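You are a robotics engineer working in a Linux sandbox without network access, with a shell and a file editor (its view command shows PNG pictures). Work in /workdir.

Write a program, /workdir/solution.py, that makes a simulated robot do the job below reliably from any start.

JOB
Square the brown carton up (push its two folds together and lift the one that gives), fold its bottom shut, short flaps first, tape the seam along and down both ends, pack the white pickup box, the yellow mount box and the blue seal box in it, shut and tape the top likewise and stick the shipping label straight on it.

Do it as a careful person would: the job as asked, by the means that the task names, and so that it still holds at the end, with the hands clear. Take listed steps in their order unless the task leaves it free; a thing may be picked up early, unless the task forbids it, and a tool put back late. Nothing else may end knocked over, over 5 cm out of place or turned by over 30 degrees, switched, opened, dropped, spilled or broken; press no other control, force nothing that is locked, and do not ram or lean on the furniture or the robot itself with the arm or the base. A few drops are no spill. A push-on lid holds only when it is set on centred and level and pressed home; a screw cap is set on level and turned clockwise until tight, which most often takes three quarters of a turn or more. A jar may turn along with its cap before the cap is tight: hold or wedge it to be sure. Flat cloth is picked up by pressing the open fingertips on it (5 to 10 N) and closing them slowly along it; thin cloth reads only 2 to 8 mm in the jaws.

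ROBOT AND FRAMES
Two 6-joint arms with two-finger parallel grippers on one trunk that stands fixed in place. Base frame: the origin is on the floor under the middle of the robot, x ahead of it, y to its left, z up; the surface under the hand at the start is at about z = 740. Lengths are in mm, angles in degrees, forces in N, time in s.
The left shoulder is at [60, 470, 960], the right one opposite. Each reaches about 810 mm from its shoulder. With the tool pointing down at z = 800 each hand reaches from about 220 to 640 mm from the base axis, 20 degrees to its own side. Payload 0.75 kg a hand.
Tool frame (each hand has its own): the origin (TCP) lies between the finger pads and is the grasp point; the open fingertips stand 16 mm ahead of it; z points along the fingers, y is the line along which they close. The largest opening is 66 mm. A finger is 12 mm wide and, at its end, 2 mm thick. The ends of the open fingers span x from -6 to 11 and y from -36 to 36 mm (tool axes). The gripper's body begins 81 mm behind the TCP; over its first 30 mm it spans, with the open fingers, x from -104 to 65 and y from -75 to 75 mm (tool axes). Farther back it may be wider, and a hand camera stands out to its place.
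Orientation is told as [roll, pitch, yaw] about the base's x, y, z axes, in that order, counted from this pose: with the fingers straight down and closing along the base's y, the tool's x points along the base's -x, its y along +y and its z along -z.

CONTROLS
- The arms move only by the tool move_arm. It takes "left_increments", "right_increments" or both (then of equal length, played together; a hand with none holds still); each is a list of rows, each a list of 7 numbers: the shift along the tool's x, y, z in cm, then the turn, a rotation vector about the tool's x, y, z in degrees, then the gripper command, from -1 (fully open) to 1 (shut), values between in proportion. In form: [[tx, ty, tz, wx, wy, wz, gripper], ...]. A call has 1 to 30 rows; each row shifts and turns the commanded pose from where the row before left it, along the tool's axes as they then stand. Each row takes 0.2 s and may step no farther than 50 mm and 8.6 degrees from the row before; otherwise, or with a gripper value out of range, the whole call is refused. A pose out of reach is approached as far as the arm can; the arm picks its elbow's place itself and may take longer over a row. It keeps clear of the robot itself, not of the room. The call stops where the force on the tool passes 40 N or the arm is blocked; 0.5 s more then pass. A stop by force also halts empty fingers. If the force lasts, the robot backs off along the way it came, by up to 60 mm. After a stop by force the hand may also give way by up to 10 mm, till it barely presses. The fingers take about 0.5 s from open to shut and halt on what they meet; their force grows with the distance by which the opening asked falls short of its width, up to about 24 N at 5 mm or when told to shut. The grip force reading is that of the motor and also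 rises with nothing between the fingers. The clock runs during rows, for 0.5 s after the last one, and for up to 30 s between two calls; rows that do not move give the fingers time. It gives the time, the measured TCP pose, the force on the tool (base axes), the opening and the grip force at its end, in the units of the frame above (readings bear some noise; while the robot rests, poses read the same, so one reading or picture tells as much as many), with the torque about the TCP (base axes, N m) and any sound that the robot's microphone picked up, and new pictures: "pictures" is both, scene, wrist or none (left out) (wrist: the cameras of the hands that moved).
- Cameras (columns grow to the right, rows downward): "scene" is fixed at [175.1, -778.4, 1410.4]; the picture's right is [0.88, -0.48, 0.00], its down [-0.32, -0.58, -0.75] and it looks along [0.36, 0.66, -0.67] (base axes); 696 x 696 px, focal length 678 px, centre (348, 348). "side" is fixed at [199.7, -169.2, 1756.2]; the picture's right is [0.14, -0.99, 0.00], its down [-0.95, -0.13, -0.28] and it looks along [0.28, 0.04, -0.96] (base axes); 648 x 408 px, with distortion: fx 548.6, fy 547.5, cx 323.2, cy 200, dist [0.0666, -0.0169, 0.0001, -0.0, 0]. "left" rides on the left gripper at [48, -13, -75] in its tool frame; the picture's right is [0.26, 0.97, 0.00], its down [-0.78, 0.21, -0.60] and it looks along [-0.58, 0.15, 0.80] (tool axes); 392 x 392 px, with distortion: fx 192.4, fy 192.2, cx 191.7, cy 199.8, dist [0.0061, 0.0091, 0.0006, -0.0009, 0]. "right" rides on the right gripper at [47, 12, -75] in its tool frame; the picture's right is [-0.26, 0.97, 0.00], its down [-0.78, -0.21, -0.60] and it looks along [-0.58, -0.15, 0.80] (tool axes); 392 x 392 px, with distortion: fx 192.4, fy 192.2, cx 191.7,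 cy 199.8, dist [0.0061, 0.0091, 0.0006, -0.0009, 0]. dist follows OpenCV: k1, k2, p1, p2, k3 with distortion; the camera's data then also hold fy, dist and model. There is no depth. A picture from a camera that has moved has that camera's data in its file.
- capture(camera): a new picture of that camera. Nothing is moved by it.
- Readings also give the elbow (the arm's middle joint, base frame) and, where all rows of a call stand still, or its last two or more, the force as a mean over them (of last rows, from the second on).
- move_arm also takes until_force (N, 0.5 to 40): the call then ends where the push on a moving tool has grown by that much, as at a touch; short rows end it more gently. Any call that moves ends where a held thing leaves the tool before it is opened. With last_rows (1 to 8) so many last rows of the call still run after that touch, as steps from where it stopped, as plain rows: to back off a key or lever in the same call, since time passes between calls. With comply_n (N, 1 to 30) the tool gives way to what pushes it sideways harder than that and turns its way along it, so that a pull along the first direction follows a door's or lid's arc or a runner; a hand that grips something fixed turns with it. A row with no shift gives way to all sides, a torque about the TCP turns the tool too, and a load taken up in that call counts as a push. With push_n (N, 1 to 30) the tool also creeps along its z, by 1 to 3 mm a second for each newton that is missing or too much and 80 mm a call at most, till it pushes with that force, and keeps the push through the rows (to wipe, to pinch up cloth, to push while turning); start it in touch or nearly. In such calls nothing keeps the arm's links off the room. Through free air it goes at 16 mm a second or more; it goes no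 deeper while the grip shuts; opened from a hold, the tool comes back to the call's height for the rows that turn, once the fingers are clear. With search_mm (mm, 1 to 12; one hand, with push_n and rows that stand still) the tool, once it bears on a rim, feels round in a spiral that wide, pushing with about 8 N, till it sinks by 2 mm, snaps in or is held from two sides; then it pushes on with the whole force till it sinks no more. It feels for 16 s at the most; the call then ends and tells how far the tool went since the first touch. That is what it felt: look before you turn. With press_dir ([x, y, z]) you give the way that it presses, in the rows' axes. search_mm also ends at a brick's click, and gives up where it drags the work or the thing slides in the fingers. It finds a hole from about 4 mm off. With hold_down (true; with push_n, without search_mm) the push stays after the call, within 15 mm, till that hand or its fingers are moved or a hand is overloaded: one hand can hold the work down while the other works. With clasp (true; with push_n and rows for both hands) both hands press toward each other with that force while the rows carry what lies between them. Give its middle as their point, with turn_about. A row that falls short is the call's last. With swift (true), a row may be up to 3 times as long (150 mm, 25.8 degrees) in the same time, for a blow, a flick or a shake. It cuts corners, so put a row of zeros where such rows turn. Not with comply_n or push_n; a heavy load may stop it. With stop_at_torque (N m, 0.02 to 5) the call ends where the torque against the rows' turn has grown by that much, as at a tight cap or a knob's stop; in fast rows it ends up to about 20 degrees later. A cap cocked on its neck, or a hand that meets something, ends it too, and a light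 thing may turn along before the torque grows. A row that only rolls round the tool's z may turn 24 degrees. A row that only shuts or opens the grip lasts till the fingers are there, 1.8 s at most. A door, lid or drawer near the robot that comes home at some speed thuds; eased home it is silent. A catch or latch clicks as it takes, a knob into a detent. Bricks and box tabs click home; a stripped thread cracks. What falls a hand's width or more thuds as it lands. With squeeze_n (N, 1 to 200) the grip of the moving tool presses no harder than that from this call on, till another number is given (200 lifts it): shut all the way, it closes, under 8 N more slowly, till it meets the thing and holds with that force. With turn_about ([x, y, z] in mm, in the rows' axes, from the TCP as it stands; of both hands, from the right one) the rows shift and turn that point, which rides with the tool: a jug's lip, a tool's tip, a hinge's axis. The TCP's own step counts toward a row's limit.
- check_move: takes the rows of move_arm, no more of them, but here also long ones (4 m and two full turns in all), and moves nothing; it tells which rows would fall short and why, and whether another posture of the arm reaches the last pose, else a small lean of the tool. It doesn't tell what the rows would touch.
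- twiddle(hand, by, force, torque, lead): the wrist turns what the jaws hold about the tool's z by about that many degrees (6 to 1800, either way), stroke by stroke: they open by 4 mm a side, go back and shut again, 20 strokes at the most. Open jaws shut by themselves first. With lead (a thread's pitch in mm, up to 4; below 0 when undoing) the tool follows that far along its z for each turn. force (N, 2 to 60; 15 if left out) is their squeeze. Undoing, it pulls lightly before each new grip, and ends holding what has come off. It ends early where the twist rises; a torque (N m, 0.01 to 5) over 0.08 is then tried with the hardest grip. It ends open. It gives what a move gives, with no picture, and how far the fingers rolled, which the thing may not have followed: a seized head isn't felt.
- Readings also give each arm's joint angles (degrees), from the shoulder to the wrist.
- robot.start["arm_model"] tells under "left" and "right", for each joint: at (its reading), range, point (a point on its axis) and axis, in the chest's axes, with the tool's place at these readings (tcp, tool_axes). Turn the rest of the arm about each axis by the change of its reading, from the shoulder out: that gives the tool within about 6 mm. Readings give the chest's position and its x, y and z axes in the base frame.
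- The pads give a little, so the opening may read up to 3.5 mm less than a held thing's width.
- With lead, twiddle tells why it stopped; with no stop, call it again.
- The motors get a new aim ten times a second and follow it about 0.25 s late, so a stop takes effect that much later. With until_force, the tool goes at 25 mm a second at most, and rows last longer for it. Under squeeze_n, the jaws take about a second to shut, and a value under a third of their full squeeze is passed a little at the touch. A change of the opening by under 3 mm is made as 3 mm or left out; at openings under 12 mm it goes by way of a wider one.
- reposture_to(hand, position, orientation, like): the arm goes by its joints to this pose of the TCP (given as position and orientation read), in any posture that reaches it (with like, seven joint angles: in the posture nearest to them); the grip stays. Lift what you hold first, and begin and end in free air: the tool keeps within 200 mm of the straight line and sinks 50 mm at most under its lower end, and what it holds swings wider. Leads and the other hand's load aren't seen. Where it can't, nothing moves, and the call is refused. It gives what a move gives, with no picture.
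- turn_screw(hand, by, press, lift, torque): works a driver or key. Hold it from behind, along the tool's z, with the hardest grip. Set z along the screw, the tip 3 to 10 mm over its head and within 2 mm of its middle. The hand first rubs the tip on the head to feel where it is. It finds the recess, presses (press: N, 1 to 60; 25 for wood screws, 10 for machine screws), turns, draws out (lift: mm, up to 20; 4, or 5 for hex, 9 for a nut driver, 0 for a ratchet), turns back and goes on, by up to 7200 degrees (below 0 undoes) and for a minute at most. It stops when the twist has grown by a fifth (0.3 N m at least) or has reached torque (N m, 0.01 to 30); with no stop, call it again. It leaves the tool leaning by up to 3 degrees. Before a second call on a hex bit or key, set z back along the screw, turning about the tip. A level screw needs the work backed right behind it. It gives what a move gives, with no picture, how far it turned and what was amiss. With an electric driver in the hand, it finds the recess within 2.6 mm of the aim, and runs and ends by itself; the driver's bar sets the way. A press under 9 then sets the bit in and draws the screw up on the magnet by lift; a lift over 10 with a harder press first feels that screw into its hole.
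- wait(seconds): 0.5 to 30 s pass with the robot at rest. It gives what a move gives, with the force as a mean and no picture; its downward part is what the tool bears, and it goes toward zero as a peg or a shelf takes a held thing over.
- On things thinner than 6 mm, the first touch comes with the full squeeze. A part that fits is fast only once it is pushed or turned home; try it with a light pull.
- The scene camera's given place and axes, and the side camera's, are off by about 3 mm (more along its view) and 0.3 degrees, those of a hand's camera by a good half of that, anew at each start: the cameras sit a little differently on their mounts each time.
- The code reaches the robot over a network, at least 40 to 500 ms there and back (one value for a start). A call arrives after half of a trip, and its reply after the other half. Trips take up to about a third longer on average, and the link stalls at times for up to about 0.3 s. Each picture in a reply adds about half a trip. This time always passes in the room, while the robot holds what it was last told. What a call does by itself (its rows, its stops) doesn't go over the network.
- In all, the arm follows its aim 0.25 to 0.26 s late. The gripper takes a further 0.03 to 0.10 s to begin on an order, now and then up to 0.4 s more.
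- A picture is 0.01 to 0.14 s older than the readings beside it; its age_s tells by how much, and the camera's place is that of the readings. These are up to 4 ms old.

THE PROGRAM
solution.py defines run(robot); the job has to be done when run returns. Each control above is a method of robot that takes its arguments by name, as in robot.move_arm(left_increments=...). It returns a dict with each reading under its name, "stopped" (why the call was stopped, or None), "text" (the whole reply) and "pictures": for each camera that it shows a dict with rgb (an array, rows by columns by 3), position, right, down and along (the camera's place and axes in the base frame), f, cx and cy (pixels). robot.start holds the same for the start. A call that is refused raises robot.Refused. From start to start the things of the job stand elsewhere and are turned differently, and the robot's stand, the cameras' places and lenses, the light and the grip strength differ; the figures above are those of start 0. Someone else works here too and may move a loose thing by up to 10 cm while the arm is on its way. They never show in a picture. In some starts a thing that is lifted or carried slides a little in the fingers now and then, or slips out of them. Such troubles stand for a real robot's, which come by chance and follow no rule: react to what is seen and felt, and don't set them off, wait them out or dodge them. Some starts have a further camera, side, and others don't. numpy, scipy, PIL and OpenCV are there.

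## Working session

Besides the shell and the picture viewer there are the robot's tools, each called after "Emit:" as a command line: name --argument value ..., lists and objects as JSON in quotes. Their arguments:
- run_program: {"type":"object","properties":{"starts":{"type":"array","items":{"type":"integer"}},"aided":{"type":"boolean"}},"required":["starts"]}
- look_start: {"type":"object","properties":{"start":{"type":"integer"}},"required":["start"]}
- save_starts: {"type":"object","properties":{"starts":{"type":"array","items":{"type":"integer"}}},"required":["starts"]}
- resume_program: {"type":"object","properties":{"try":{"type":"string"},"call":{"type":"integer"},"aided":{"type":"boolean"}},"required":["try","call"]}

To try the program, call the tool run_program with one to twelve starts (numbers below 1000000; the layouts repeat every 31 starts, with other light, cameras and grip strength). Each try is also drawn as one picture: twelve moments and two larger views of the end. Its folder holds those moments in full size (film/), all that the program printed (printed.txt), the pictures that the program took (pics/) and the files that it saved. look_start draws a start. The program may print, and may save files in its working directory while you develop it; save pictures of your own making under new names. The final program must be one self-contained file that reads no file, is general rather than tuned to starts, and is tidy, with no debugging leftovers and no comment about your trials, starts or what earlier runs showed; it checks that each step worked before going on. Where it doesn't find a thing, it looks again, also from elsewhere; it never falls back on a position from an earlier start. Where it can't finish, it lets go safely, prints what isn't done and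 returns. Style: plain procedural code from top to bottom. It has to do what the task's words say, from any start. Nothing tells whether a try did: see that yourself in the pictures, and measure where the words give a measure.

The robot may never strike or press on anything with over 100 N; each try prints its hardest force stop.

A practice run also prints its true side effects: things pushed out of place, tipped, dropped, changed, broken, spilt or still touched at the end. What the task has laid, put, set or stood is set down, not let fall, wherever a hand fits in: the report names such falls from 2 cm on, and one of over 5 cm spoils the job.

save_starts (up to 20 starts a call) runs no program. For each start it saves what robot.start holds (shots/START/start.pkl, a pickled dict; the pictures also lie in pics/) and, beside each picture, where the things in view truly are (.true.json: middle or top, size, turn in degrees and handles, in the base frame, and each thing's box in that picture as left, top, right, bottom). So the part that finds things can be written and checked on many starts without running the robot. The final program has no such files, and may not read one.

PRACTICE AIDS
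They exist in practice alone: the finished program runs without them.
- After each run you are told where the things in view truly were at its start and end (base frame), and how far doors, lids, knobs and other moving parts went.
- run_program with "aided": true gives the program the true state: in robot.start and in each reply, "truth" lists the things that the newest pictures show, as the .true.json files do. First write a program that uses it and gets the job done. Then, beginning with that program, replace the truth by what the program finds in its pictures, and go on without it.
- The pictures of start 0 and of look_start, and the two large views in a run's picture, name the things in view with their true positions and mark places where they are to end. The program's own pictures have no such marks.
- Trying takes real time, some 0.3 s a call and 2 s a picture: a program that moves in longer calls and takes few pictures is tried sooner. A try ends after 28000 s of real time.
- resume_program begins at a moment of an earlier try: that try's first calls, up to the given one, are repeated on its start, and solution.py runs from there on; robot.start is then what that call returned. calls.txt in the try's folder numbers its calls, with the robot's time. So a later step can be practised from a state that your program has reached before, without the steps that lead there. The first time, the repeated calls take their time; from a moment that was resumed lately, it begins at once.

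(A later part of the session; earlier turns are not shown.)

```bash
cd /workdir/dev; cat p/0_geometry.py p/1_0motion.py
```

```text
"""Erects a flat carton, tapes its bottom, packs three boxes, tapes its top and labels it.

Lengths are in mm, angles in degrees and forces in N. Poses are 4x4 matrices in the base frame.
Everything is found with the two hand cameras, after the arms have been calibrated on the flat carton.
"""
from itertools import product
from types import SimpleNamespace

import cv2
import numpy as np
from scipy.ndimage import gaussian_filter, map_coordinates
from scipy.spatial import cKDTree
from scipy.spatial.transform import Rotation


class Trouble(Exception):
    """A step did not work."""


# ---------------------------------------------------------------- geometry

X, Y, Z = np.eye(3)


def sin(angle):
    return np.sin(np.radians(angle))


def cos(angle):
    return np.cos(np.radians(angle))


def wrap(angle, period=360):
    return (angle + period / 2) % period - period / 2


def bearing(vector):
    return np.degrees(np.arctan2(vector[1], vector[0]))


def norm(vector):
    return float(np.linalg.norm(vector))


def unit(vector):
    return np.asarray(vector, float) / norm(vector)


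def rx(angle):
    c, s = cos(angle), sin(angle)
    return np.array([[1, 0, 0], [0, c, -s], [0, s, c]])


def ry(angle):
    c, s = cos(angle), sin(angle)
    return np.array([[c, 0, s], [0, 1, 0], [-s, 0, c]])


def rz(angle):
    c, s = cos(angle), sin(angle)
    return np.array([[c, -s, 0], [s, c, 0], [0, 0, 1]])


def rotation(vector):
    return cv2.Rodrigues(np.radians(np.asarray(vector, float)))[0]


def rotation_vector(matrix):
    return Rotation.from_matrix(matrix).as_rotvec(degrees=True)


def axes(z, y):
    """The orientation with this z axis whose y axis is nearest to y."""
    z = unit(z)
    y = unit(y - z * np.dot(y, z))
    return np.column_stack([np.cross(y, z), y, z])


def pose(position=(0, 0, 0), orientation=np.eye(3)):
    matrix = np.eye(4)
    matrix[:3, :3], matrix[:3, 3] = orientation, position
    return matrix


def turned(orientation, about=(0, 0, 0)):
    return pose(about - orientation @ about, orientation)


def inverse(frame):
    return pose(-frame[:3, :3].T @ frame[:3, 3], frame[:3, :3].T)


def shifted(frame, shift):
    return pose(frame[:3, 3] + shift, frame[:3, :3])


def apply(frame, points):
    return np.asarray(points, float) @ frame[:3, :3].T + frame[:3, 3]


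def blend(a, b, share):
    turn = rotation_vector(a[:3, :3].T @ b[:3, :3])
    return pose(a[:3, 3] + (b[:3, 3] - a[:3, 3]) * share, a[:3, :3] @ rotation(turn * share))


def shares(count):
    return np.arange(1, count + 1) / count


# A solid is a cuboid, given as the pose of its middle and its half sizes.
CORNERS = np.array(list(product((-1, 1), repeat=3)), float)
EDGES = np.array([(a, b) for a in range(8) for b in range(a) if np.abs(CORNERS[a] - CORNERS[b]).sum() == 2])


def cuboid(low, high, frame=np.eye(4)):
    return frame @ pose(np.add(low, high) / 2), np.abs(np.subtract(high, low)) / 2


def placed(frame, solids):
    return [(frame @ middle, half) for middle, half in solids]


def corners(solids):
    return np.array([apply(middle, CORNERS * half) for middle, half in solids])


def wire(solids, spacing):
    """Points along the edges of the solids."""
    return np.vstack([np.linspace(box[a], box[b], int(norm(box[a] - box[b]) / spacing) + 2)
                      for box in corners(solids) for a, b in EDGES])


def gap(points, solids):
    """The least distance of the points from the solids; below zero where one is inside."""
    least = 999.0
    for middle, half in solids:
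        out = np.abs((points - middle[:3, 3]) @ middle[:3, :3]) - half
        least = min(least, (np.linalg.norm(np.maximum(out, 0), axis=1) + np.minimum(out.max(1), 0)).min())
    return least


# ---------------------------------------------------------------- the arms' build

LEFT, RIGHT = SIDES = ("left", "right")
OTHER = {LEFT: RIGHT, RIGHT: LEFT}
SIGN = {LEFT: -1, RIGHT: 1}
SHOULDER = {LEFT: np.array([60.0, 470, 960]), RIGHT: np.array([60.0, -470, 960])}
UPPER_ARM, FOREARM, HAND = np.array([60.0, 0, 300]), 300.0, 199.7
REACH = norm(UPPER_ARM) + FOREARM
LIMITS = np.array([[-175, 175], [-104, 70], [2, 178], [-175, 175], [-105, 126], [-175, 175]], float)
STIFFNESS = np.array([70, 230, 350, 55, 200, 10.0])  # N m per radian
HAND_WEIGHT = np.array([0, 8.5, 7.5, 4, 4, 0])  # the weight at the hand that each joint's motor does not allow for
FRICTION = np.array([0.05, 0.45, 0.25, 0.1, 0.1, 0.1])  # the angle by which each joint trails its aim
TOOL_AXES = np.array([[0, 0, 1.0], [0, 1, 0], [-1, 0, 0]])
DOWN = np.diag([-1.0, 1, -1])
OPEN = 66.0
mounting = {side: np.eye(4) for side in SIDES}  # how far each arm stands off its nominal place

# Points of the hand, in the tool's frame.
TIP, PAD, TIP_EDGE = np.array([3.5, 0, 16]), np.array([3.5, 0, 10]), np.array([9.5, 0, 16])
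HAND_BODY = np.vstack([
    wire([cuboid((-43, -75, -102), (27, 75, -81)), cuboid((36, -24, -95), (62, 24, -68)),
          cuboid((-123, -33, -137), (-60, 33, -93))], 10),
    wire([cuboid((-45, -32, -170), (28, 32, -102)), cuboid((-28, -28, -225), (28, 28, -170))], 28)])
FINGER = np.vstack([np.vstack([np.linspace(tip, (x, y, -50), 10), np.linspace((x, y, -58), (x, y, -74), 3)])
                    for tip, x, y in (((-2.5, 0, 16), -33, 0), ((9.5, 0, 16), 26, 0),
                                      ((-2.5, 2, 16), -33, 27), ((9.5, 2, 16), 26, 27))])


def hand_points(opening):
    finger = FINGER + Y * opening / 2
    return np.vstack([HAND_BODY, finger, finger * (1, -1, 1)])


def chain(side, joints):
    """The tool's pose, and a point on each joint's axis with that axis."""
    s = SIGN[side]
    waist = rz(s * joints[0])
    upper = waist @ ry(joints[1])
    fore = upper @ ry(joints[2] - 90)
    rolled = fore @ rx(s * joints[3])
    bent = rolled @ ry(joints[4])
    elbow = SHOULDER[side] + upper @ UPPER_ARM
    wrist = elbow + FOREARM * fore[:, 0]
    tool = pose(wrist + HAND * bent[:, 0], bent @ rx(s * joints[5]) @ TOOL_AXES)
    points = np.array([SHOULDER[side], SHOULDER[side], elbow, wrist, wrist, wrist])
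    spindles = np.array([s * Z, waist[:, 1], waist[:, 1], s * fore[:, 0], rolled[:, 1], s * bent[:, 0]])
    return mounting[side] @ tool, apply(mounting[side], points), spindles


def tool_pose(side, joints):
    return chain(side, joints)[0]


def joints_for(side, tool, near=None):
    """The joint angles for a tool pose, or None where it is too far away."""
    s, tool = SIGN[side], inverse(mounting[side]) @ tool
    wrist = apply(tool, -HAND * Z) - SHOULDER[side]
    out, span, upper = norm(wrist[:2]), norm(wrist), norm(UPPER_ARM)
    if span > REACH - 0.5:
        return None
    inner = np.degrees(np.arccos(min(1, (upper ** 2 + span ** 2 - FOREARM ** 2) / (2 * upper * span))))
    rise = bearing((out, wrist[2])) + inner
    shoulder = bearing(UPPER_ARM[::2]) - rise
    pitch = -bearing((out - upper * cos(rise), wrist[2] - upper * sin(rise)))
    m = (rz(bearing(wrist)) @ ry(pitch)).T @ tool[:3, :3] @ TOOL_AXES.T
    bend, roll, spin = np.degrees(np.arccos(np.clip(m[0, 0], -1, 1))), bearing((-m[2, 0], m[1, 0])), bearing(m[0, :0:-1])
    both = [np.array([s * bearing(wrist), shoulder, pitch + 90 - shoulder,
                      s * wrap(roll + flip), way * bend, s * wrap(spin + flip)]) for flip, way in ((0, 1), (180, -1))]
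    if near is None:
        return both[0] if abs(both[0][3]) < 125 else both[1]
    return min((near + wrap(joints - near) for joints in both), key=lambda joints: np.abs(joints - near).sum())


def margin(joints):
    """How far the joints are from their limits."""
    return -99.0 if joints is None else np.minimum(joints - LIMITS[:, 0], LIMITS[:, 1] - joints).min()


def aimed(point, z, y, at=TIP):
    """The tool pose with these z and y axes that puts the hand's point `at` on `point`."""
    orientation = axes(z, y)
    return pose(point - orientation @ at, orientation)


def leaning(point, tilt, towards, roll=0, at=TIP):
    """The tool pose that points `tilt` off straight down, at the bearing `towards`, with `at` on `point`."""
    orientation = rz(towards) @ ry(-tilt) @ DOWN @ rz(roll)
    return pose(point - orientation @ at, orientation)


def eased(side, tool, spare=12, most=64):
    """The pose, leant towards the shoulder about the fingertips as far as the reach needs."""
    tip = apply(tool, TIP)
    hinge = np.cross(unit((tip - SHOULDER[side]) * (1, 1, 0)), Z)
    for angle in range(most):
        leant = turned(rotation(hinge * angle), tip) @ tool
        if norm(apply(inverse(mounting[side]) @ leant, -HAND * Z) - SHOULDER[side]) < REACH - spare:
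            return leant
    return tool


# ---------------------------------------------------------------- moving the arms

TABLE = 740.0
FIXTURES = {"stand": cuboid((-420, -700, 735), (178, 700, 835)), "table": cuboid((-500, -1500, 640), (1500, 1500, TABLE))}
REST = np.array([5.0, -15, 85, 0, 100, 5])

# What is known of the arms and of the things on the table; run() fills these in.
world = SimpleNamespace(robot=None)
arms = {}
things = {}


def say(text):
    print(text, flush=True)


def take_readings(reply):
    for side, arm in arms.items():
        if side + "_position" in reply:
            turn = Rotation.from_euler("xyz", reply[side + "_orientation"], degrees=True).as_matrix()
            coarse = np.delete(reply[side + "_joint angles"], 2)
            fine = joints_for(side, mounting[side] @ pose(reply[side + "_position"], turn @ DOWN), coarse)
            arm.read = fine if fine is not None and np.abs(fine - coarse).max() < 1.5 else coarse
            arm.opening, arm.force = reply[side + "_opening"], np.array(reply[side + "_force"])
    return reply


def joints_now(side):
    return arms[side].read + arms[side].offset


def joints_aimed(side):
    return arms[side].sent + arms[side].offset


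def tool_now(side):
    return tool_pose(side, joints_now(side))


def tool_aimed(side):
    return tool_pose(side, joints_aimed(side))


def order_for(side, joints):
    """The pose to tell the robot for these readings of the joints."""
    return inverse(mounting[side]) @ tool_pose(side, joints)


def orders_for(side, poses):
    """What to tell the robot so that the hand goes through the poses, despite its sag and the joints' friction."""
    arm, orders = arms[side], []
    joints, way = arm.sent, arm.way
    for goal in poses:
        before, joints = joints, joints_for(side, eased(side, goal, 2, 15), joints + arm.offset)
        if joints is None or margin(joints - arm.offset) < 0:
            raise Trouble(f"the {side} hand cannot reach {np.round(goal[:3, 3])}")
        tool, points, spindles = chain(side, joints)
        torques = HAND_WEIGHT * (np.cross(spindles, apply(tool, -100 * Z) - points) @ Z)
        if arm.held == GUN:
            torques += GUN_WEIGHT * (np.cross(spindles, apply(tool @ arm.hold, GUN_MIDDLE) - points) @ Z)
        joints = joints - arm.offset
        way = np.clip(way + (joints - before) / 0.2, -1, 1)
        orders.append(order_for(side, joints + np.degrees(torques / 1000 / STIFFNESS) + way * FRICTION))
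    return orders, joints, way


def apart(a, b, step, turn):
    return max(norm(b[:3, 3] - a[:3, 3]) / step, norm(rotation_vector(a[:3, :3].T @ b[:3, :3])) / turn)


def divided(stages, step, turn):
    """The stages from the second on, with as many between them as keeps the steps and turns this small."""
    return [{side: blend(a[side], b[side], share) for side in a} for a, b in zip(stages, stages[1:])
            for share in shares(int(max(apart(a[side], b[side], step, turn) for side in a)) + 1)]


def rows_for(side, orders):
    steps = [inverse(a[side]) @ b[side] for a, b in zip(orders, orders[1:])]
    return [[*(step[:3, 3] / 10).tolist(), *rotation_vector(step[:3, :3]).tolist(), 1 - 2 * arms[side].jaws / OPEN]
            for step in steps]


def move(*stages, step=30, turn=7, pause=0, **options):
    """Moves through the stages, each a pose for one hand or both, and gives what was heard on the way."""
    sides, heard = list(stages[0]), ""
    path = divided([{side: tool_aimed(side) for side in sides}, *stages], step, turn) + [stages[-1]] * pause
    plans = {side: orders_for(side, [stage[side] for stage in path]) for side in sides}
    orders = [{side: arms[side].told for side in sides}]
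    orders += divided(orders + [{side: plans[side][0][k] for side in sides} for k in range(len(path))], 49, 8.4)
    for first in range(0, len(orders) - 1, 30):
        rows = {side + "_increments": rows_for(side, orders[first:first + 31]) for side in sides}
        reply = take_readings(world.robot.move_arm(**rows, **options))
        heard += str(reply.get("heard") or "")
        stopped = reply["stopped"] or next((key for key in reply if "out of reach" in key), None)
        if stopped:
            stand_still(sides)
            if "held thing" not in stopped or any(arms[side].load is not None for side in sides):
                raise Trouble(stopped)
            done = min(range(len(path)), key=lambda k: sum(apart(tool_now(side), path[k][side], step, turn) for side in sides))
            return heard + move(*path[min(done + 1, len(path) - 1):], step=step + 1, turn=turn + 0.1, **options)
    for side in sides:
        arm = arms[side]
        arm.told, arm.way = orders[-1][side], plans[side][2]
        arm.sent = joints_for(side, tool_pose(side, plans[side][1]), arm.read)
    return heard


def stand_still(sides):
    """After a stop, the robot aims at where the hands are."""
    for side in sides:
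        arm = arms[side]
        arm.sent, arm.told, arm.way = arm.read.copy(), order_for(side, arm.read), np.zeros(6)


def restate(side):
    """Tells the robot the hand's aim outright; steps that are added up let the aim wander."""
    arm = arms[side]
    turn = Rotation.from_matrix(arm.told[:3, :3] @ DOWN).as_euler("xyz", degrees=True)
    try:
        take_readings(world.robot.reposture_to(hand=side, position=arm.told[:3, 3].tolist(), orientation=turn.tolist(),
                                               like=np.insert(arm.read, 2, 0).tolist()))
    except world.robot.Refused as why:
        note("restate refused", str(why)[:80])
        take_readings(world.robot.wait(seconds=0.5))


def settle(goals, within=1.5, tries=2):
    """Takes out the sag and the friction by which the soft arms fall short of their aim."""
    for _ in range(tries):
        better = {}
        for side, goal in goals.items():
            joints = joints_for(side, goal, joints_now(side))
            if norm(goal[:3, 3] - tool_now(side)[:3, 3]) > within and joints is not None:
                better[side] = tool_pose(side, joints_aimed(side) + joints - joints_now(side))
        if better:
            move(better)


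def near(goals, within):
    return all(norm(apply(goal, TIP) - apply(tool_now(side), TIP)) < within for side, goal in goals.items())


def go(*stages, **options):
    move(*stages, **options)
    settle(stages[-1])


def pushing(side, tool, force, at=TIP):
    """The aim that makes the soft arm push with this force at the hand's point `at` when it stands at `tool`."""
    tool = eased(side, tool, 6, 15)
    joints = joints_for(side, tool, joints_aimed(side))
    if joints is None:
        raise Trouble(f"the {side} hand cannot reach {np.round(tool[:3, 3])}")
    _, points, spindles = chain(side, joints)
    torques = np.cross(spindles, apply(tool, at) - points) @ force / 1000
    return tool_pose(side, joints + np.degrees(torques / STIFFNESS))


def jaws(sides, opening, squeeze=200):
    for side in sides:
        arms[side].jaws = float(np.clip(opening, 0, OPEN))
    move({side: tool_aimed(side) for side in sides}, pause=2, squeeze_n=squeeze)


def raised(goals, height):
    return {side: shifted(goal, height * Z) for side, goal in goals.items()}


def withdraw(sides, shift):
    move({side: eased(side, shifted(tool_aimed(side), shift), 2) for side in sides})


def obstacles(but=()):
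    return [solid for name, solid in FIXTURES.items() if name not in but] + [
        solid for name, thing in things.items() if name not in but and thing.frame is not None
        for solid in placed(thing.frame, thing.solids)]


def arm_points(side, joints):
    """Points of the hand with its load, and points along the middle of the arm's links."""
    tool, points, _ = chain(side, joints)
    hand = hand_points(max(arms[side].opening, arms[side].jaws))
    if arms[side].load is not None:
        hand = np.vstack([hand, arms[side].load])
    return apply(tool, hand), np.vstack([np.linspace(points[2], points[3], 12), np.linspace(points[1], points[2], 8)])


def clearance(side, postures, solids, other=None):
    """The least room that the arm has in these postures, from the solids and from the other arm."""
    hand, links = (np.vstack(part) for part in zip(*(arm_points(side, joints) for joints in postures)))
    far_hand, far_links = map(cKDTree, arm_points(OTHER[side], joints_now(OTHER[side]) if other is None else other))
    room = [gap(hand, solids), gap(links, solids) - 30]
    for tree, points, thickness in ((far_hand, hand, 0), (far_hand, links, 30), (far_links, hand, 30), (far_links, links, 60)):
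        room.append(tree.query(points, distance_upper_bound=thickness + 60)[0].min() - thickness)
    return min(room)


def between(a, b):
    return [a + (b - a) * share for share in shares(int(np.abs(b - a).max() / 4.5) + 1)]


def room_for(stages, but=()):
    """The least room that the arms have in the stages, from their joints' limits and from everything known."""
    solids, least = obstacles(but), 999
    for stage in stages:
        postures = {side: joints_for(side, tool) for side, tool in stage.items()}
        least = min(least, *(4 * (margin(joints) - 3) for joints in postures.values()))
        if least < 0:
            break
        least = min(least, *(clearance(side, [joints], solids, postures.get(OTHER[side], REST))
                             for side, joints in postures.items()))
    return least


def travel(side, goal, but=(), want=25):
    """Takes a hand to a pose, or to a posture, by a way that keeps clear of everything known."""
    start, end = joints_aimed(side), goal if goal.ndim == 1 else joints_for(side, goal)
    if margin(end) < 0:
        raise Trouble(f"the {side} hand cannot reach {np.round(goal[:3, 3])}")
    solids = obstacles(but)
    if clearance(side, [end], solids) < 2:
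        raise Trouble(f"the {side} hand has no room where it is to go")
    want = min(want, clearance(side, [start, end], solids) - 2)

    def retreats(joints):
        tool = tool_pose(side, joints)
        back = unit((SHOULDER[side] - tool[:3, 3]) * (1, 1, 0))
        shifts = (60 * Z, 140 * Z, 90 * (back + Z), 200 * back + 130 * Z, 100 * back + 240 * Z, -70 * tool[:3, 2])
        vias = [joints_for(side, eased(side, shifted(tool, shift)), joints) for shift in shifts]
        return [[]] + [[via] for via in vias if margin(via) > 6]

    routes = [[start, *a, *middle, *b, end] for a in retreats(start) for b in retreats(end) for middle in ([], [REST])]
    known, best, most = {}, None, -999
    for route in sorted(routes, key=lambda r: np.abs(np.diff(r, axis=0)).max(1).sum()):
        room = 999
        for a, b in zip(route, route[1:]):
            if room > most:
                key = a.tobytes() + b.tobytes()
                if key not in known:
                    known[key] = clearance(side, between(a, b), solids)
                room = min(room, known[key])
        if room > most:
            best, most = route, room
        if most >= want:
            break
    if most < min(want, 4):
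        raise Trouble(f"the {side} hand finds no free way")
    move(*({side: tool_pose(side, joints)} for a, b in zip(best, best[1:]) for joints in between(a, b)), step=46, turn=8.2)
    restate(side)


def rest(*sides):
    for side in sides:
        if np.abs(joints_aimed(side) - REST).max() > 8:
            travel(side, REST)


def bring(stage, but=()):
    """Takes both hands to their poses, first the one to which the other is less in the way."""
    for side in sorted(stage, key=lambda side: -clearance(side, [joints_for(side, stage[side], REST)], [])):
        if clearance(side, [joints_for(side, stage[side])], []) < 25:
            rest(OTHER[side])
        travel(side, stage[side], but)


def wake(robot):
    world.robot, world.packed = robot, []
    things.clear()
    for side in SIDES:
        mounting[side] = np.eye(4)
        arms[side] = SimpleNamespace(offset=np.zeros(6), held=None, load=None, jaws=OPEN)
    take_readings(robot.start)
    stand_still(SIDES)
    for side, arm in arms.items():
        arm.lens = arm.mount = inverse(tool_now(side)) @ camera_in(robot.start["pictures"][side])
```

```bash
cd /workdir/dev; cat p/1a_shapes.py p/2_vision.py
```

```text
# ---------------------------------------------------------------- the things' shapes

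# The carton's own frame: x along the front wall, y towards the far end, z towards the back wall.
LONG, SHORT, FLAP, CARD = 220.0, 150.0, 75.0, 3.5
HINGE = {"front": 50.5, "right": 47.0, "back": 50.5, "left": 47.0}  # of a wall's flaps, from the wall's middle
OPEN_END, FAR_END = -1, 1  # the end that is being worked on, and the other one
FLAT = 2.0


def carton_shape(skew=90.0, flaps=None):
    """Walls and flaps; skew is the angle between the walls and flaps gives the angle of each (wall, end) that is bent."""
    across = SHORT * np.array([cos(skew), 0, sin(skew)])
    corner = -(across + LONG * X) / 2
    walls = {"front": (pose(corner), LONG), "right": (pose(corner + LONG * X, ry(-skew)), SHORT),
             "back": (pose(-corner, ry(180)), LONG), "left": (pose(corner + across, ry(180 - skew)), SHORT)}
    solids = []
    for name, (frame, length) in walls.items():
        solids.append(cuboid((0, -HINGE[name], -CARD), (length, HINGE[name], 0), frame))
        for end in (OPEN_END, FAR_END):
            hinge = pose(end * HINGE[name] * Y, rx(end * (flaps or {}).get((name, end), 0)))
            solids.append(cuboid((3, 0, -CARD), (length - 3, end * FLAP, 0), frame @ hinge))
    return solids


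def disc(centre, radius, low, high, slices=8):
    half = radius * np.array([cos(90 / slices), sin(90 / slices)])
    return [cuboid((*-half, low), (*half, high), pose((*centre, 0), rz(180 * k / slices))) for k in range(slices)]


def standing(size):
    return [cuboid((-size[0] / 2, -size[1] / 2, 0), (size[0] / 2, size[1] / 2, size[2]))]


def on_table(x, y, yaw):
    return pose((x, y, TABLE), rz(yaw))


def place_of(frame):
    return np.array([*frame[:2, 3], bearing(frame[:2, 0])])


def carton_frame(place, upright, solids):
    """The frame of a carton that lies on its front wall, or stands on its far end, at this x, y and yaw."""
    attitude = pose(orientation=rx(-90 * upright))
    return on_table(*place) @ shifted(attitude, -corners(placed(attitude, solids))[..., 2].min() * Z)


def set_carton(place=None):
    carton = things[CARTON]
    carton.solids = carton_shape(carton.skew, carton.flaps)
    carton.frame = carton_frame(place_of(carton.frame) if place is None else place, carton.upright, carton.solids)


# All other things have their frame on the table, under their middle.
CARTON, GUN, FEEDER, LEAFLET = "brown carton", "tape gun", "label feeder", "leaflet"
BOXES = {"white box": (110, 40, 34), "yellow box": (85, 46, 40), "blue box": (56, 56, 30)}
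FLAT_SHAPE = placed(pose((CARD + SHORT * sin(FLAT) / 2) * Z), carton_shape(FLAT))

LABEL = cuboid((-57, -38, 74.5), (57, 38, 75))
GUN_RED = disc((37, 7.5), 37.8, 52.5, 53.5) + [cuboid((-151, -31.5, 15), (-21.5, -9, 42))]
GUN_WEIGHT, GUN_MIDDLE = 4.2, np.array([25, -5, 29])
ROLLER, ROLLER_RADIUS = np.array([141.5, -50.5, 29]), 12.0
SHAPES = {
    GUN: disc((37, 7.5), 55, 0, 58, 4) + [cuboid((-153, -31, 14), (-22, -9, 44)), cuboid((-45, -40, 0), (125, 0, 4)),
                                          cuboid((90, -45, 0), (135, -20, 56)), *disc(ROLLER[:2], ROLLER_RADIUS, 0, 56, 2)],
    FEEDER: [cuboid((-33, -60, 0), (85, 60, 75)), LABEL],
    LEAFLET: [cuboid((0, -212, 0), (110, 212, 325), pose(orientation=ry(35))), cuboid((0, -212, 0), (195, 212, 20))],
    **{name: standing(size) for name, size in BOXES.items()}}


# ---------------------------------------------------------------- seeing

FINGER_SHADE = np.array([(x, y, z) for z, xs, thickness in ((17, (-7, 11), 4), (-20, (-21, 20), 20), (-50, (-34, 31), 28),
                                                            (-62, (-30, 30), 28)) for x in xs for y in (-1, thickness)], float)


def camera_in(picture):
    return pose(picture["position"], np.column_stack([picture[axis] for axis in ("right", "down", "along")]))


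def camera_of(view):
    return tool_pose(view.side, view.read + arms[view.side].offset) @ arms[view.side].mount


def project(view, camera, points):
    """Column and row of the points in the view's picture, and their depth."""
    local = (points - camera[:3, 3]) @ camera[:3, :3]
    return local[..., :2] / np.maximum(local[..., 2:], 1) * view.focal + view.centre, local[..., 2]


def paint(view, camera, bodies, scale=1):
    """Where the view shows the convex bodies, each given by its corners."""
    image = np.zeros(np.multiply(view.rgb.shape[:2], scale), np.uint8)
    for body in bodies:
        pixels, depth = project(view, camera, body)
        if (depth > 6).sum() > 2:
            pixels = np.clip((pixels[depth > 6] + 0.5) * scale - 0.5, -3000, 3000)
            cv2.fillConvexPoly(image, cv2.convexHull(np.round(pixels * 8).astype(np.int32)), 1, shift=3)
    return image


def sample(image, pixels, order=1, outside=0):
    return map_coordinates(image, np.moveaxis(pixels, -1, 0)[::-1], order=order, cval=outside)


def snapshot(side):
    picture = world.robot.capture(camera=side)["pictures"][side]
    arm, other = arms[side], OTHER[side]
    read = joints_for(side, mounting[side] @ camera_in(picture) @ inverse(arm.lens), arm.read)
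    view = SimpleNamespace(side=side, read=arm.read.copy() if read is None else read,
                           focal=np.array([picture["f"], picture.get("fy", picture["f"])]),
                           centre=np.array([picture["cx"], picture["cy"]]) - 0.5)
    matrix = np.vstack([np.column_stack([np.diag(view.focal), view.centre]), Z])
    view.rgb = cv2.undistort(np.ascontiguousarray(picture["rgb"]), matrix, np.asarray(picture.get("dist", np.zeros(5)), float))
    view.opening, view.other = arm.opening, (arms[other].read.copy(), arms[other].opening)
    return develop(view)


def develop(view):
    """Marks what the robot hides in the view, and gives its colours as logarithms of their ratio to the table's."""
    other = OTHER[view.side]
    tool, points, _ = chain(other, view.other[0] + arms[other].offset)
    limbs = [point + 28 * CORNERS for link in (1, 2) for point in np.linspace(points[link], points[link + 1], 8)]
    stand = corners([cuboid((60, y, 790), (170, y + 100, 825)) for y in range(-600, 600, 100)])
    hidden = paint(view, camera_of(view), [apply(tool, hand_points(view.other[1])), *limbs, *stand])
    finger = FINGER_SHADE + Y * view.opening / 2
    hidden |= paint(view, arms[view.side].lens, [finger, finger * (1, -1, 1)])
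    view.hidden = cv2.dilate(hidden | (view.rgb.max(2) == 0).astype(np.uint8), np.ones((9, 9), np.uint8))
    view.hidden[:3] = view.hidden[-3:] = view.hidden[:, :3] = view.hidden[:, -3:] = 1
    view.colour = gaussian_filter(view.rgb.astype(np.float32), (0.6, 0.6, 0))
    bluish = (brown(view) < -0.6) & (view.hidden == 0)
    table = np.median(view.colour[bluish], axis=0) if bluish.sum() > 1500 else np.array([105, 135, 175])
    view.red, view.green, view.blue = np.moveaxis(np.log((view.colour + 20) / (table + 20)).astype(np.float32), 2, 0)
    return view


def brown(view):
    red, green, blue = np.moveaxis(view.colour, 2, 0)
    return (red - blue) / (red + green + blue + 150) / 0.12


def unprinted(score):
    return cv2.morphologyEx(score, cv2.MORPH_CLOSE, cv2.getStructuringElement(cv2.MORPH_ELLIPSE, (5, 5)))


def white(view):
    return unprinted(np.minimum(view.red / 0.55, (view.blue + 0.15) / 0.3))


def yellow(view):
    return unprinted((2.2 * view.green - 1.2 * view.red - view.blue) / 0.25)


def blue(view):
    return unprinted((1.7 * view.blue - 0.7 * view.red) / 0.25)


def red(view):
    return (view.red + view.blue - 2 * view.green - 0.15) / 0.4


def warm(view):
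    return (view.red - view.blue) / 0.6


def tabletop(view):
    return np.minimum((0.22 - np.abs(view.red - view.blue)) / 0.08, (view.green + 0.6) / 0.1)


def gaze(target, tilt, towards, roll, distance):
    """The tool pose that has the target in the part of the picture that the fingers leave free."""
    return leaning(target, tilt, towards, roll, at=np.array([15, 0, distance]))


def view_from(side, goal):
    travel(side, goal)
    return snapshot(side)


def outline(view, camera, boxes, spacing=5):
    """Points on the outline that the boxes have in the view, as weights on their corners, and the outward normals."""
    first, second = ((np.arange(len(boxes))[:, None] * 8 + end).ravel() for end in EDGES.T)
    ends = boxes.reshape(-1, 3)
    counts = (np.linalg.norm(ends[first] - ends[second], axis=1) / spacing).astype(int)
    share = np.concatenate([(np.arange(count) + 0.5) / max(count, 1) for count in counts])[:, None]
    first, second = np.repeat(first, counts), np.repeat(second, counts)
    points = ends[first] * (1 - share) + ends[second] * share
    pixels, depth = project(view, camera, points)
    along = project(view, camera, points + (ends[second] - ends[first]) * 0.01)[0] - pixels
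    normals = along[:, ::-1] * (1, -1) / (np.linalg.norm(along, axis=1, keepdims=True) + 1e-9)
    filled = paint(view, camera, boxes, 2)
    ahead, behind = (sum(sample(filled, (pixels + way * step * normals) * 2 + 0.5, 0, 1) for step in (0.9, 4)) > 0 for way in (1, -1))
    keep = (ahead != behind) & (depth > 20) & (sample(view.hidden, pixels, 0, 1) == 0)
    return (first[keep], second[keep], share[keep]), (normals * np.where(ahead, -1, 1)[:, None])[keep]


def spots_on(boxes, weights):
    first, second, share = weights
    ends = boxes.reshape(-1, 3)
    return ends[first] * (1 - share) + ends[second] * share


def edges_near(view, score, pixels, normals, reach):
    """The place along each normal where the score falls most steeply, and whether there is such an edge."""
    steps = np.arange(-reach - 1.5, reach + 1.51, 0.5)
    lines = pixels[:, None] + steps[:, None] * normals[:, None]
    fall = gaussian_filter(-2 * np.gradient(sample(score, lines), axis=1), (0, 1)) * (sample(view.hidden, lines, 0, 1) == 0)
    peak = np.zeros(fall.shape, bool)
    peak[:, 2:-2] = (fall[:, 2:-2] >= fall[:, 1:-3]) & (fall[:, 2:-2] > fall[:, 3:-1]) & (fall[:, 3:-1] != 0) & (fall[:, 1:-3] != 0)
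    best = np.clip((fall * peak * (1 - 0.3 * np.abs(steps) / reach)).argmax(1), 1, len(steps) - 2)
    before, at, after = (fall[np.arange(len(best)), best + k] for k in (-1, 0, 1))
    offset = steps[best] + 0.25 * (before - after) / np.minimum(before - 2 * at + after, -1e-6)
    return pixels + offset[:, None] * normals, peak[np.arange(len(best)), best] & (at > 0.15)


def fit(views, tint, scene, guess, spread, reaches=(14, 8, 4, 2.5)):
    """Fits the outline of a model to the edges of a tint in the views.

    scene(values) gives the cameras and the corners of the model's solids. The result is the fitted values,
    the share of the outline that lies on an edge, and the number of outline points that were in sight.
    """
    scores = [tint(view) for view in views]
    values = guess = np.array(guess, float)

    def misses(trial):
        cameras, boxes = scene(trial)
        return np.concatenate([((project(view, camera, spots_on(boxes, weights))[0] - edge) * normals).sum(1)[found]
                               for view, camera, (weights, normals, edge, found) in zip(views, cameras, matches)])

    for reach in reaches:
        cameras, boxes = scene(values)
        matches = []
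        for view, camera, score in zip(views, cameras, scores):
            weights, normals = outline(view, camera, boxes)
            pixels = project(view, camera, spots_on(boxes, weights))[0]
            matches.append((weights, normals, *edges_near(view, score, pixels, normals, reach)))
        miss = misses(values)
        # The last unknown is the width by which blur and dark cut edges make every outline look smaller.
        slopes = np.column_stack([(misses(values + nudge) - miss) * 1000 for nudge in np.diag(spread) / 1000]
                                 + [np.full(len(miss), 0.3)])
        prior, step = np.append((values - guess) / spread, 0), np.zeros(len(values) + 1)
        for width in np.geomspace(reach, max(0.7, reach / 6), 6):
            weighted = slopes.T / (1 + ((miss + slopes @ step) / width) ** 2) / (1 + width ** 2)
            step = -np.linalg.solve(weighted @ slopes + np.eye(len(step)), weighted @ miss + prior)
        values = values + step[:-1] * spread
    in_sight = sum(len(normals) for _, normals, _, _ in matches)
    return values, (np.abs(miss + slopes @ step) < 1.3).sum() / max(in_sight, 1), in_sight


def fit_shape(views, tint, shape, guess, spread, **options):
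    """As fit, for a shape(values) that gives solids in the base frame."""
    cameras = [camera_of(view) for view in views]
    return fit(views, tint, lambda values: (cameras, corners(shape(values))), guess, spread, **options)


def from_above(views, tint, height, area, cell):
    """How much of the tint the views show in each cell of a level plane; area is its least and greatest x and y."""
    xs, ys = (np.arange(low, high, cell) for low, high in np.transpose(area))
    points = np.dstack([*np.meshgrid(xs, ys, indexing="ij"), np.full((len(xs), len(ys)), height)])
    total, weight = np.zeros((2, len(xs), len(ys)))
    for view in views:
        camera = camera_of(view)
        pixels, depth = project(view, camera, points)
        steep = ((camera[2, 3] - height) / np.linalg.norm(points - camera[:3, 3], axis=2)) ** 3
        seen = steep * (depth > 20) * (sample(view.hidden, pixels, 0, 1) == 0)
        total += seen * sample(np.clip(tint(view), 0, 1), pixels)
        weight += seen
    return total / (weight + 0.05), points


def best_place(evidence, points, stencil, radius, yaws):
    """The x, y and yaw at which a stencil agrees best with a map of evidence, and how well."""
    cell = points[1, 0, 0] - points[0, 0, 0]
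    ticks = np.arange(-int(radius / cell), int(radius / cell) + 1) * cell
    grid = np.dstack(np.meshgrid(ticks, ticks, indexing="ij"))
    found = []
    for yaw in yaws:
        inside, around = stencil(*np.moveaxis(grid @ rz(yaw)[:2, :2], 2, 0))
        kernel = inside / inside.sum() - around / around.sum()
        agreement = cv2.filter2D(evidence.astype(np.float32), -1, kernel.astype(np.float32), borderType=cv2.BORDER_CONSTANT)
        cell_of_best = np.unravel_index(agreement.argmax(), agreement.shape)
        found.append((agreement[cell_of_best], (*points[cell_of_best][:2], yaw)))
    merit, place = max(found)
    return np.array(place), merit


def oblong(length, width, rim):
    def stencil(x, y):
        out = np.maximum(np.abs(x) - length / 2, np.abs(y) - width / 2)
        return out < 0, (out >= 0) & (out < rim)
    return stencil
```

```bash
cd /workdir/dev; cat p/3_survey.py p/4_handling.py
```

```text
# ---------------------------------------------------------------- finding the things

WORKSPACE = (130, -720), (800, 640)
UNSEEN = [cuboid((0, -900, 700), (900, 900, 830)), cuboid((590, -900, 700), (900, 900, 1010))]


def gun_stencil(x, y):
    out = np.minimum(np.hypot(x - 37, y - 7.5) - 38, np.maximum(np.abs(x + 86) - 65, np.abs(y + 20) - 12))
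    return out < 0, (out >= 0) & (out < 14)


def leaflet_stencil(x, y):
    inside = (np.abs(x - 30) < 30) & (np.abs(y) < 210)
    return inside, (np.abs(x - 15) < 45) & (np.abs(y) < 240) & ~inside


# Of each thing: its tint, the height and the stencil of that tint from above, the tinted solids and its turns.
LOOKS = {
    FEEDER: (white, 75, oblong(114, 76, 14), [LABEL], range(-90, 90, 5)),
    GUN: (red, 48, gun_stencil, GUN_RED, range(-180, 180, 4)),
    **{name: (tint, BOXES[name][2], oblong(*BOXES[name][:2], 12), SHAPES[name], range(-90, 90, 6))
       for name, tint in zip(BOXES, (white, yellow, blue))}}


def footprint(frame, solids):
    return cv2.convexHull(corners(placed(frame, solids)).reshape(-1, 3)[:, :2].astype(np.float32))[:, 0]


def blot(evidence, points, but=()):
    """The evidence without the cells on which known things stand."""
    evidence, cell = evidence.copy(), points[1, 0, 0] - points[0, 0, 0]
    for name, thing in things.items():
        if name not in but and thing.frame is not None:
            cells = (footprint(thing.frame, thing.solids) - points[0, 0, :2]) / cell
            cv2.fillConvexPoly(evidence, np.round(cells[:, ::-1]).astype(np.int32), 0)
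    return evidence


def locate(name, views, area=WORKSPACE, least_support=0.55):
    """The frame of a thing that the views show within the area, or None."""
    tint, height, stencil, solids, yaws = LOOKS[name]
    evidence, points = from_above(views, tint, TABLE + height, area, 3)
    place, merit = best_place(blot(evidence, points, [name]), points, stencil, 175 if name == GUN else 80, yaws)
    place, support, in_sight = fit_shape(views, tint, lambda values: placed(on_table(*values), solids), place,
                                         np.array([5, 5, 5]), reaches=(5, 3, 2.5))
    note(name, place, merit, support, in_sight)
    return on_table(*place) if merit > 0.28 and support >= least_support and in_sight > 25 else None


def look_at(side, target, tilt, towards, distance, but=()):
    """A view of the target from about that direction and distance, in the handiest posture that has room."""
    solids, choice = obstacles(but), []
    for lean, turn, roll, back in product((0, 12, -12, 25), (0, 25, -25), range(-135, 181, 45), (0, 50)):
        joints = joints_for(side, gaze(target, tilt + lean, towards + turn, roll, distance + back))
        if margin(joints) > 6 and joints[2] > 15:
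            cost = abs(lean) + abs(turn) * sin(abs(tilt)) + back / 4 + np.abs(joints - joints_aimed(side)).max() / 12
            choice.append((cost, joints))
    for _, joints in sorted(choice, key=lambda entry: entry[0]):
        if clearance(side, [joints], solids) > 30:
            return view_from(side, joints)
    raise Trouble(f"the {side} hand finds no place to look from")


def side_of(point):
    return LEFT if point[1] > 0 else RIGHT


def sweep(side, spots):
    rest(OTHER[side])
    views = []
    for x, y, tilt, roll in spots:
        goal = gaze(np.array([x, -SIGN[side] * y, TABLE]), tilt, 0, SIGN[side] * roll, 350)
        if room_for([{side: goal}]) > 15:
            views.append(view_from(side, goal))
    return views


def survey():
    """Views of the whole table within reach."""
    spots = (240, 520, -10, 0), (420, 500, 8, 20), (620, 380, 25, 0), (460, 150, 15, 0), (250, 220, -8, -20)
    return sweep(LEFT, spots) + sweep(RIGHT, spots)


def second_survey():
    """Views of the table from elsewhere."""
    spots = (330, 600, 0, 80), (560, 520, 20, -70), (330, 380, 0, -80), (560, 220, 22, 60), (330, 90, 5, 70)
    return sweep(RIGHT, spots) + sweep(LEFT, spots)


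def calibration_views(side, target, count=7):
    """Views of the target from postures that differ as much as they can."""
    rest(OTHER[side])
    solids, choice = obstacles(), []
    for tilt, turn, roll, distance in product((5, 25, 45), range(-60, 61, 30), range(-135, 181, 45), (190, 280)):
        joints = joints_for(side, gaze(target, tilt, bearing(target - SHOULDER[side]) + turn, roll, distance))
        if margin(joints) > 12 and joints[2] > 25 and joints[4] > 20 and clearance(side, [joints], solids) > 50:
            choice.append(joints)
    weight, chosen = np.array([3, 3, 2, 1.2, 1.2, 0.6]), [np.median(choice, axis=0)]
    for _ in range(count):
        chosen.append(max(choice, key=lambda joints: min(norm((joints - other) * weight) for other in chosen)))
    return [view_from(side, joints) for joints in sorted(chosen[1:], key=lambda joints: joints[5])]


def spot_flat_carton(views):
    evidence, points = from_above(views, lambda view: 2 * brown(view) - 0.5, TABLE + 8, WORKSPACE, 8)
    place, merit = best_place(evidence, points, oblong(LONG + SHORT, 2 * (HINGE["front"] + FLAP), 40), 290, range(-180, 0, 4))
    return place if merit > 0.35 else None


def calibrate(views, place):
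    """Finds the errors of the joints' readings and of the cameras' and arms' mounts from the flat carton's outline."""
    boxes = corners(FLAT_SHAPE)

    def scene(values):
        for side, own in zip(SIDES, values[3:].reshape(2, -1)):
            arms[side].offset, arms[side].mount = own[:6], arms[side].lens @ pose(own[6:9], rotation(own[9:12]))
            mounting[side] = pose(own[12:15]) @ turned(rotation([*own[15:], 0]), SHOULDER[side])
        return [camera_of(view) for view in views], apply(on_table(*values[:3]), boxes)

    spread = np.array([25, 25, 6] + 2 * ([4] * 6 + [1.5] * 3 + [0.2] * 3 + [2.5] * 3 + [0.4] * 2))
    values, support, _ = fit(views, brown, scene, [*place] + [0] * 34, spread, reaches=(30, 20, 12, 6, 3, 2.5))
    scene(values)
    return values[:3], support


def slot_first(views, place):
    """The flat carton's place, turned so that the slots of its upper layer lie on the side of its negative x."""
    def dark(x):
        slots = apply(on_table(*place), [(x, y, 3 * CARD) for y in (-105, -90, -75, 75, 90, 105)])
        shades = []
        for view in views:
            pixels = project(view, camera_of(view), slots)[0]
            shades += list(sample(view.red, pixels)[sample(view.hidden, pixels, 0, 1) == 0])
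        return -np.median(shades)
    return place if dark((SHORT - LONG) / 2) > dark((LONG - SHORT) / 2) else place + (0, 0, 180)


def find_table(views):
    """Notes the outline of the table's top, and the leaflet that stands on it."""
    evidence, points = from_above(views, tabletop, TABLE, ((100, -800), (880, 800)), 5)
    top = cv2.morphologyEx((evidence > 0.5).astype(np.uint8), cv2.MORPH_OPEN, np.ones((5, 5), np.uint8))
    _, parts, sizes, _ = cv2.connectedComponentsWithStats(top)
    top = np.isin(parts, 1 + np.flatnonzero(sizes[1:, cv2.CC_STAT_AREA] > 1500))
    world.table = cv2.convexHull(points[top][:, :2].astype(np.float32))
    covered = np.zeros(top.shape)
    cv2.fillConvexPoly(covered, cv2.convexHull(np.argwhere(top)[:, ::-1].astype(np.int32)), 1)
    place, merit = best_place(blot(covered * (1 - evidence), points), points, leaflet_stencil, 250, range(-40, 41, 2))
    note(LEAFLET, place, merit)
    if merit > 0.6:
        things[LEAFLET] = SimpleNamespace(frame=on_table(*place), solids=SHAPES[LEAFLET])


def inside_table(point):
    return cv2.pointPolygonTest(world.table, (float(point[0]), float(point[1])), True)


def find_things():
    things.clear()
    things["unseen"] = SimpleNamespace(frame=np.eye(4), solids=UNSEEN)
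    views = survey()
    if spot_flat_carton(views) is None:
        views += second_survey()
    place = spot_flat_carton(views)
    if place is None:
        raise Trouble("the flat carton is not in sight")
    for side in (RIGHT, LEFT):
        views += calibration_views(side, np.array([*place[:2], TABLE]))
    place, support = calibrate(views, place)
    note("calibrated", place, support)
    if support < 0.85:
        raise Trouble("the views of the flat carton do not agree")
    views = [develop(view) for view in views]
    del things["unseen"]
    things[CARTON] = SimpleNamespace(upright=False, skew=FLAT, flaps={})
    set_carton(slot_first(views, place))
    for name in LOOKS:
        things[name] = SimpleNamespace(frame=None, solids=SHAPES[name])
    for name in (FEEDER, GUN):
        things[name].frame = locate(name, views, least_support=0.3)
    find_table(views)
    for name in BOXES:
        things[name].frame = locate(name, views, least_support=0)
    for name in LOOKS:
        if things[name].frame is None:
            search(name)
    world.home_of_gun = things[GUN].frame


def search(name):
    things[name].frame, views = None, []
    for look in (second_survey, survey):
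        views += look()
        things[name].frame = locate(name, views, least_support=0 if name in BOXES else 0.3)
        if things[name].frame is not None:
            return
    raise Trouble(f"the {name} is not in sight")


def inspect(name, side):
    """Looks at a thing from just above, and follows it up if it is not where it was."""
    thing = things[name]
    for attempt in range(5):
        middle = apply(thing.frame, LOOKS[name][1] * Z)
        distance = (190 if name == GUN else 120) + 70 * (attempt % 2)
        view = look_at(side, middle, 5, bearing(middle - SHOULDER[side]), distance)
        frame = locate(name, [view], (middle[:2] - 290, middle[:2] + 290))
        if frame is not None:
            moved, thing.frame = norm(frame[:2, 3] - middle[:2]), frame
            if moved < 25:
                return
        elif attempt == 1:
            search(name)
    raise Trouble(f"the {name} is not clearly seen")


def note(*values):
    pass



# ---------------------------------------------------------------- picking up and putting down

GRIP_DEPTH = 13
GUN_HANDLE = 22


def gun_hold(droop=40):
    """The gun's frame in the tool's; it is gripped at a slant, and can pivot between the pads."""
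    return pose(orientation=ry(-droop) @ np.diag([1.0, -1, -1])) @ pose((48, 20, -24))


def holds_for(name):
    """The ways to hold a thing, each as its frame in the tool's frame."""
    if name == GUN:
        return [gun_hold()]
    length, width, height = BOXES[name]
    hold = pose((TIP[0] + (length - width) / 8, 0, TIP[2] - GRIP_DEPTH + height), DOWN)
    return [hold @ pose(orientation=rz(turn)) for turn in range(0, 360, 90 if length == width else 180)]


def grasp_room(name, side, frame, hold):
    tool = frame @ inverse(hold)
    return room_for([{side: tool}, {side: shifted(tool, 45 * Z)}], [name, "table"])


def over(side, tool, height):
    return eased(side, shifted(tool, height * Z))


def gripping(side, width):
    return width - 6 < arms[side].opening < width + 4


def pick(name, side, later=lambda hold: 999):
    """Takes a thing up; later(hold) tells how much room that hold leaves where the thing is to go."""
    thing, arm = things[name], arms[side]
    width = GUN_HANDLE if name == GUN else BOXES[name][1]
    jaws([side], OPEN)
    for _ in range(4):
        inspect(name, side)
        hold = max(holds_for(name), key=lambda hold: min(grasp_room(name, side, thing.frame, hold), later(hold)))
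        tool = thing.frame @ inverse(hold)
        travel(side, over(side, tool, 70))
        go({side: shifted(tool, (45 if name == GUN else 32) * Z)}, step=15)
        middle = thing.frame[:2, 3]
        frame = locate(name, [snapshot(side)], (middle - 200, middle + 200), 0.45)
        if frame is not None and norm(frame[:2, 3] - middle) < 10:
            tool = min((frame @ inverse(other) for other in holds_for(name)), key=lambda other: apart(other, tool, 1, 1))
            go({side: shifted(tool, 25 * Z)}, step=10)
            lower(side, tool)
            if tool_now(side)[2, 3] < tool[2, 3] + 7:
                jaws([side], 0, 200 if name == GUN else 10)
                if gripping(side, width):
                    arm.held, arm.hold, arm.origin = name, hold, tool @ hold
                    arm.load, thing.frame = apply(hold, wire(thing.solids, 15)), None
                    move({side: over(side, tool, 60)}, step=10)
                    return
                jaws([side], OPEN)
        move({side: over(side, tool, 70)}, step=20)
    raise Trouble(f"the {name} could not be gripped")


def lower(side, tool):
    """Takes the hand straight to a pose near by, with the allowance for sag that its aim has now."""
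    move({side: shifted(tool, tool_aimed(side)[:3, 3] - tool_now(side)[:3, 3])}, step=7)


def let_go(side, opening=OPEN):
    arm = arms[side]
    things[arm.held].frame = on_table(*place_of(tool_now(side) @ arm.hold))
    arm.held = arm.load = None
    jaws([side], opening)


def put(side, frame):
    """Sets the held thing down on the table."""
    arm = arms[side]
    tool = frame @ inverse(arm.hold)
    travel(side, over(side, tool, 100 if arm.held == GUN else 70))
    go({side: shifted(tool, (60 if arm.held == GUN else 20) * Z)}, step=15)
    move({side: tool}, step=8)
    if tool_now(side)[2, 3] > tool[2, 3] + 3:
        lower(side, shifted(tool, -2 * Z))
    let_go(side)
    move({side: shifted(tool, 35 * Z)}, {side: over(side, tool, 80)}, step=15)


def free_place(name, side, zones):
    """The nearest place for a thing that is on the table, out of the zones, and where the hand can get at it."""
    thing, solids = things[name], obstacles([name, "table"]) + zones
    x, y, yaw = place_of(thing.frame)
    outline_of_thing, choice = wire(thing.solids, 25), []
    turns = range(-45, 46, 15) if name == GUN else (0, 45, 90, 135)
    for spot in product(range(200, 660, 20), range(-640, 641, 20), yaw + np.array(turns)):
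        if 180 < norm(spot[:2] - SHOULDER[side][:2]) < 530 and inside_table(spot) > 45:
            choice.append((norm(np.subtract(spot, (x, y, yaw))), spot))
    for room, (_, spot) in product((28, 12), sorted(choice)):
        frame = on_table(*spot)
        if (gap(apply(frame, outline_of_thing), solids) > room
                and min(map(inside_table, footprint(frame, thing.solids))) > 10
                and max(grasp_room(name, side, frame, hold) for hold in holds_for(name)) > room / 2):
            return frame
    raise Trouble(f"there is no free place for the {name}")


def clear(zones):
    """Moves the boxes and the gun that are in the zones out of them."""
    for name in (GUN, *BOXES):
        thing = things[name]
        if name not in world.packed and gap(apply(thing.frame, wire(thing.solids, 10)), zones) < 0:
            side = LEFT if name == GUN else side_of(thing.frame[:2, 3] + (0, 100))
            rest(OTHER[side])
            frame = free_place(name, side, zones)
            pick(name, side, lambda hold: grasp_room(name, side, frame, hold))
            put(side, frame)
```

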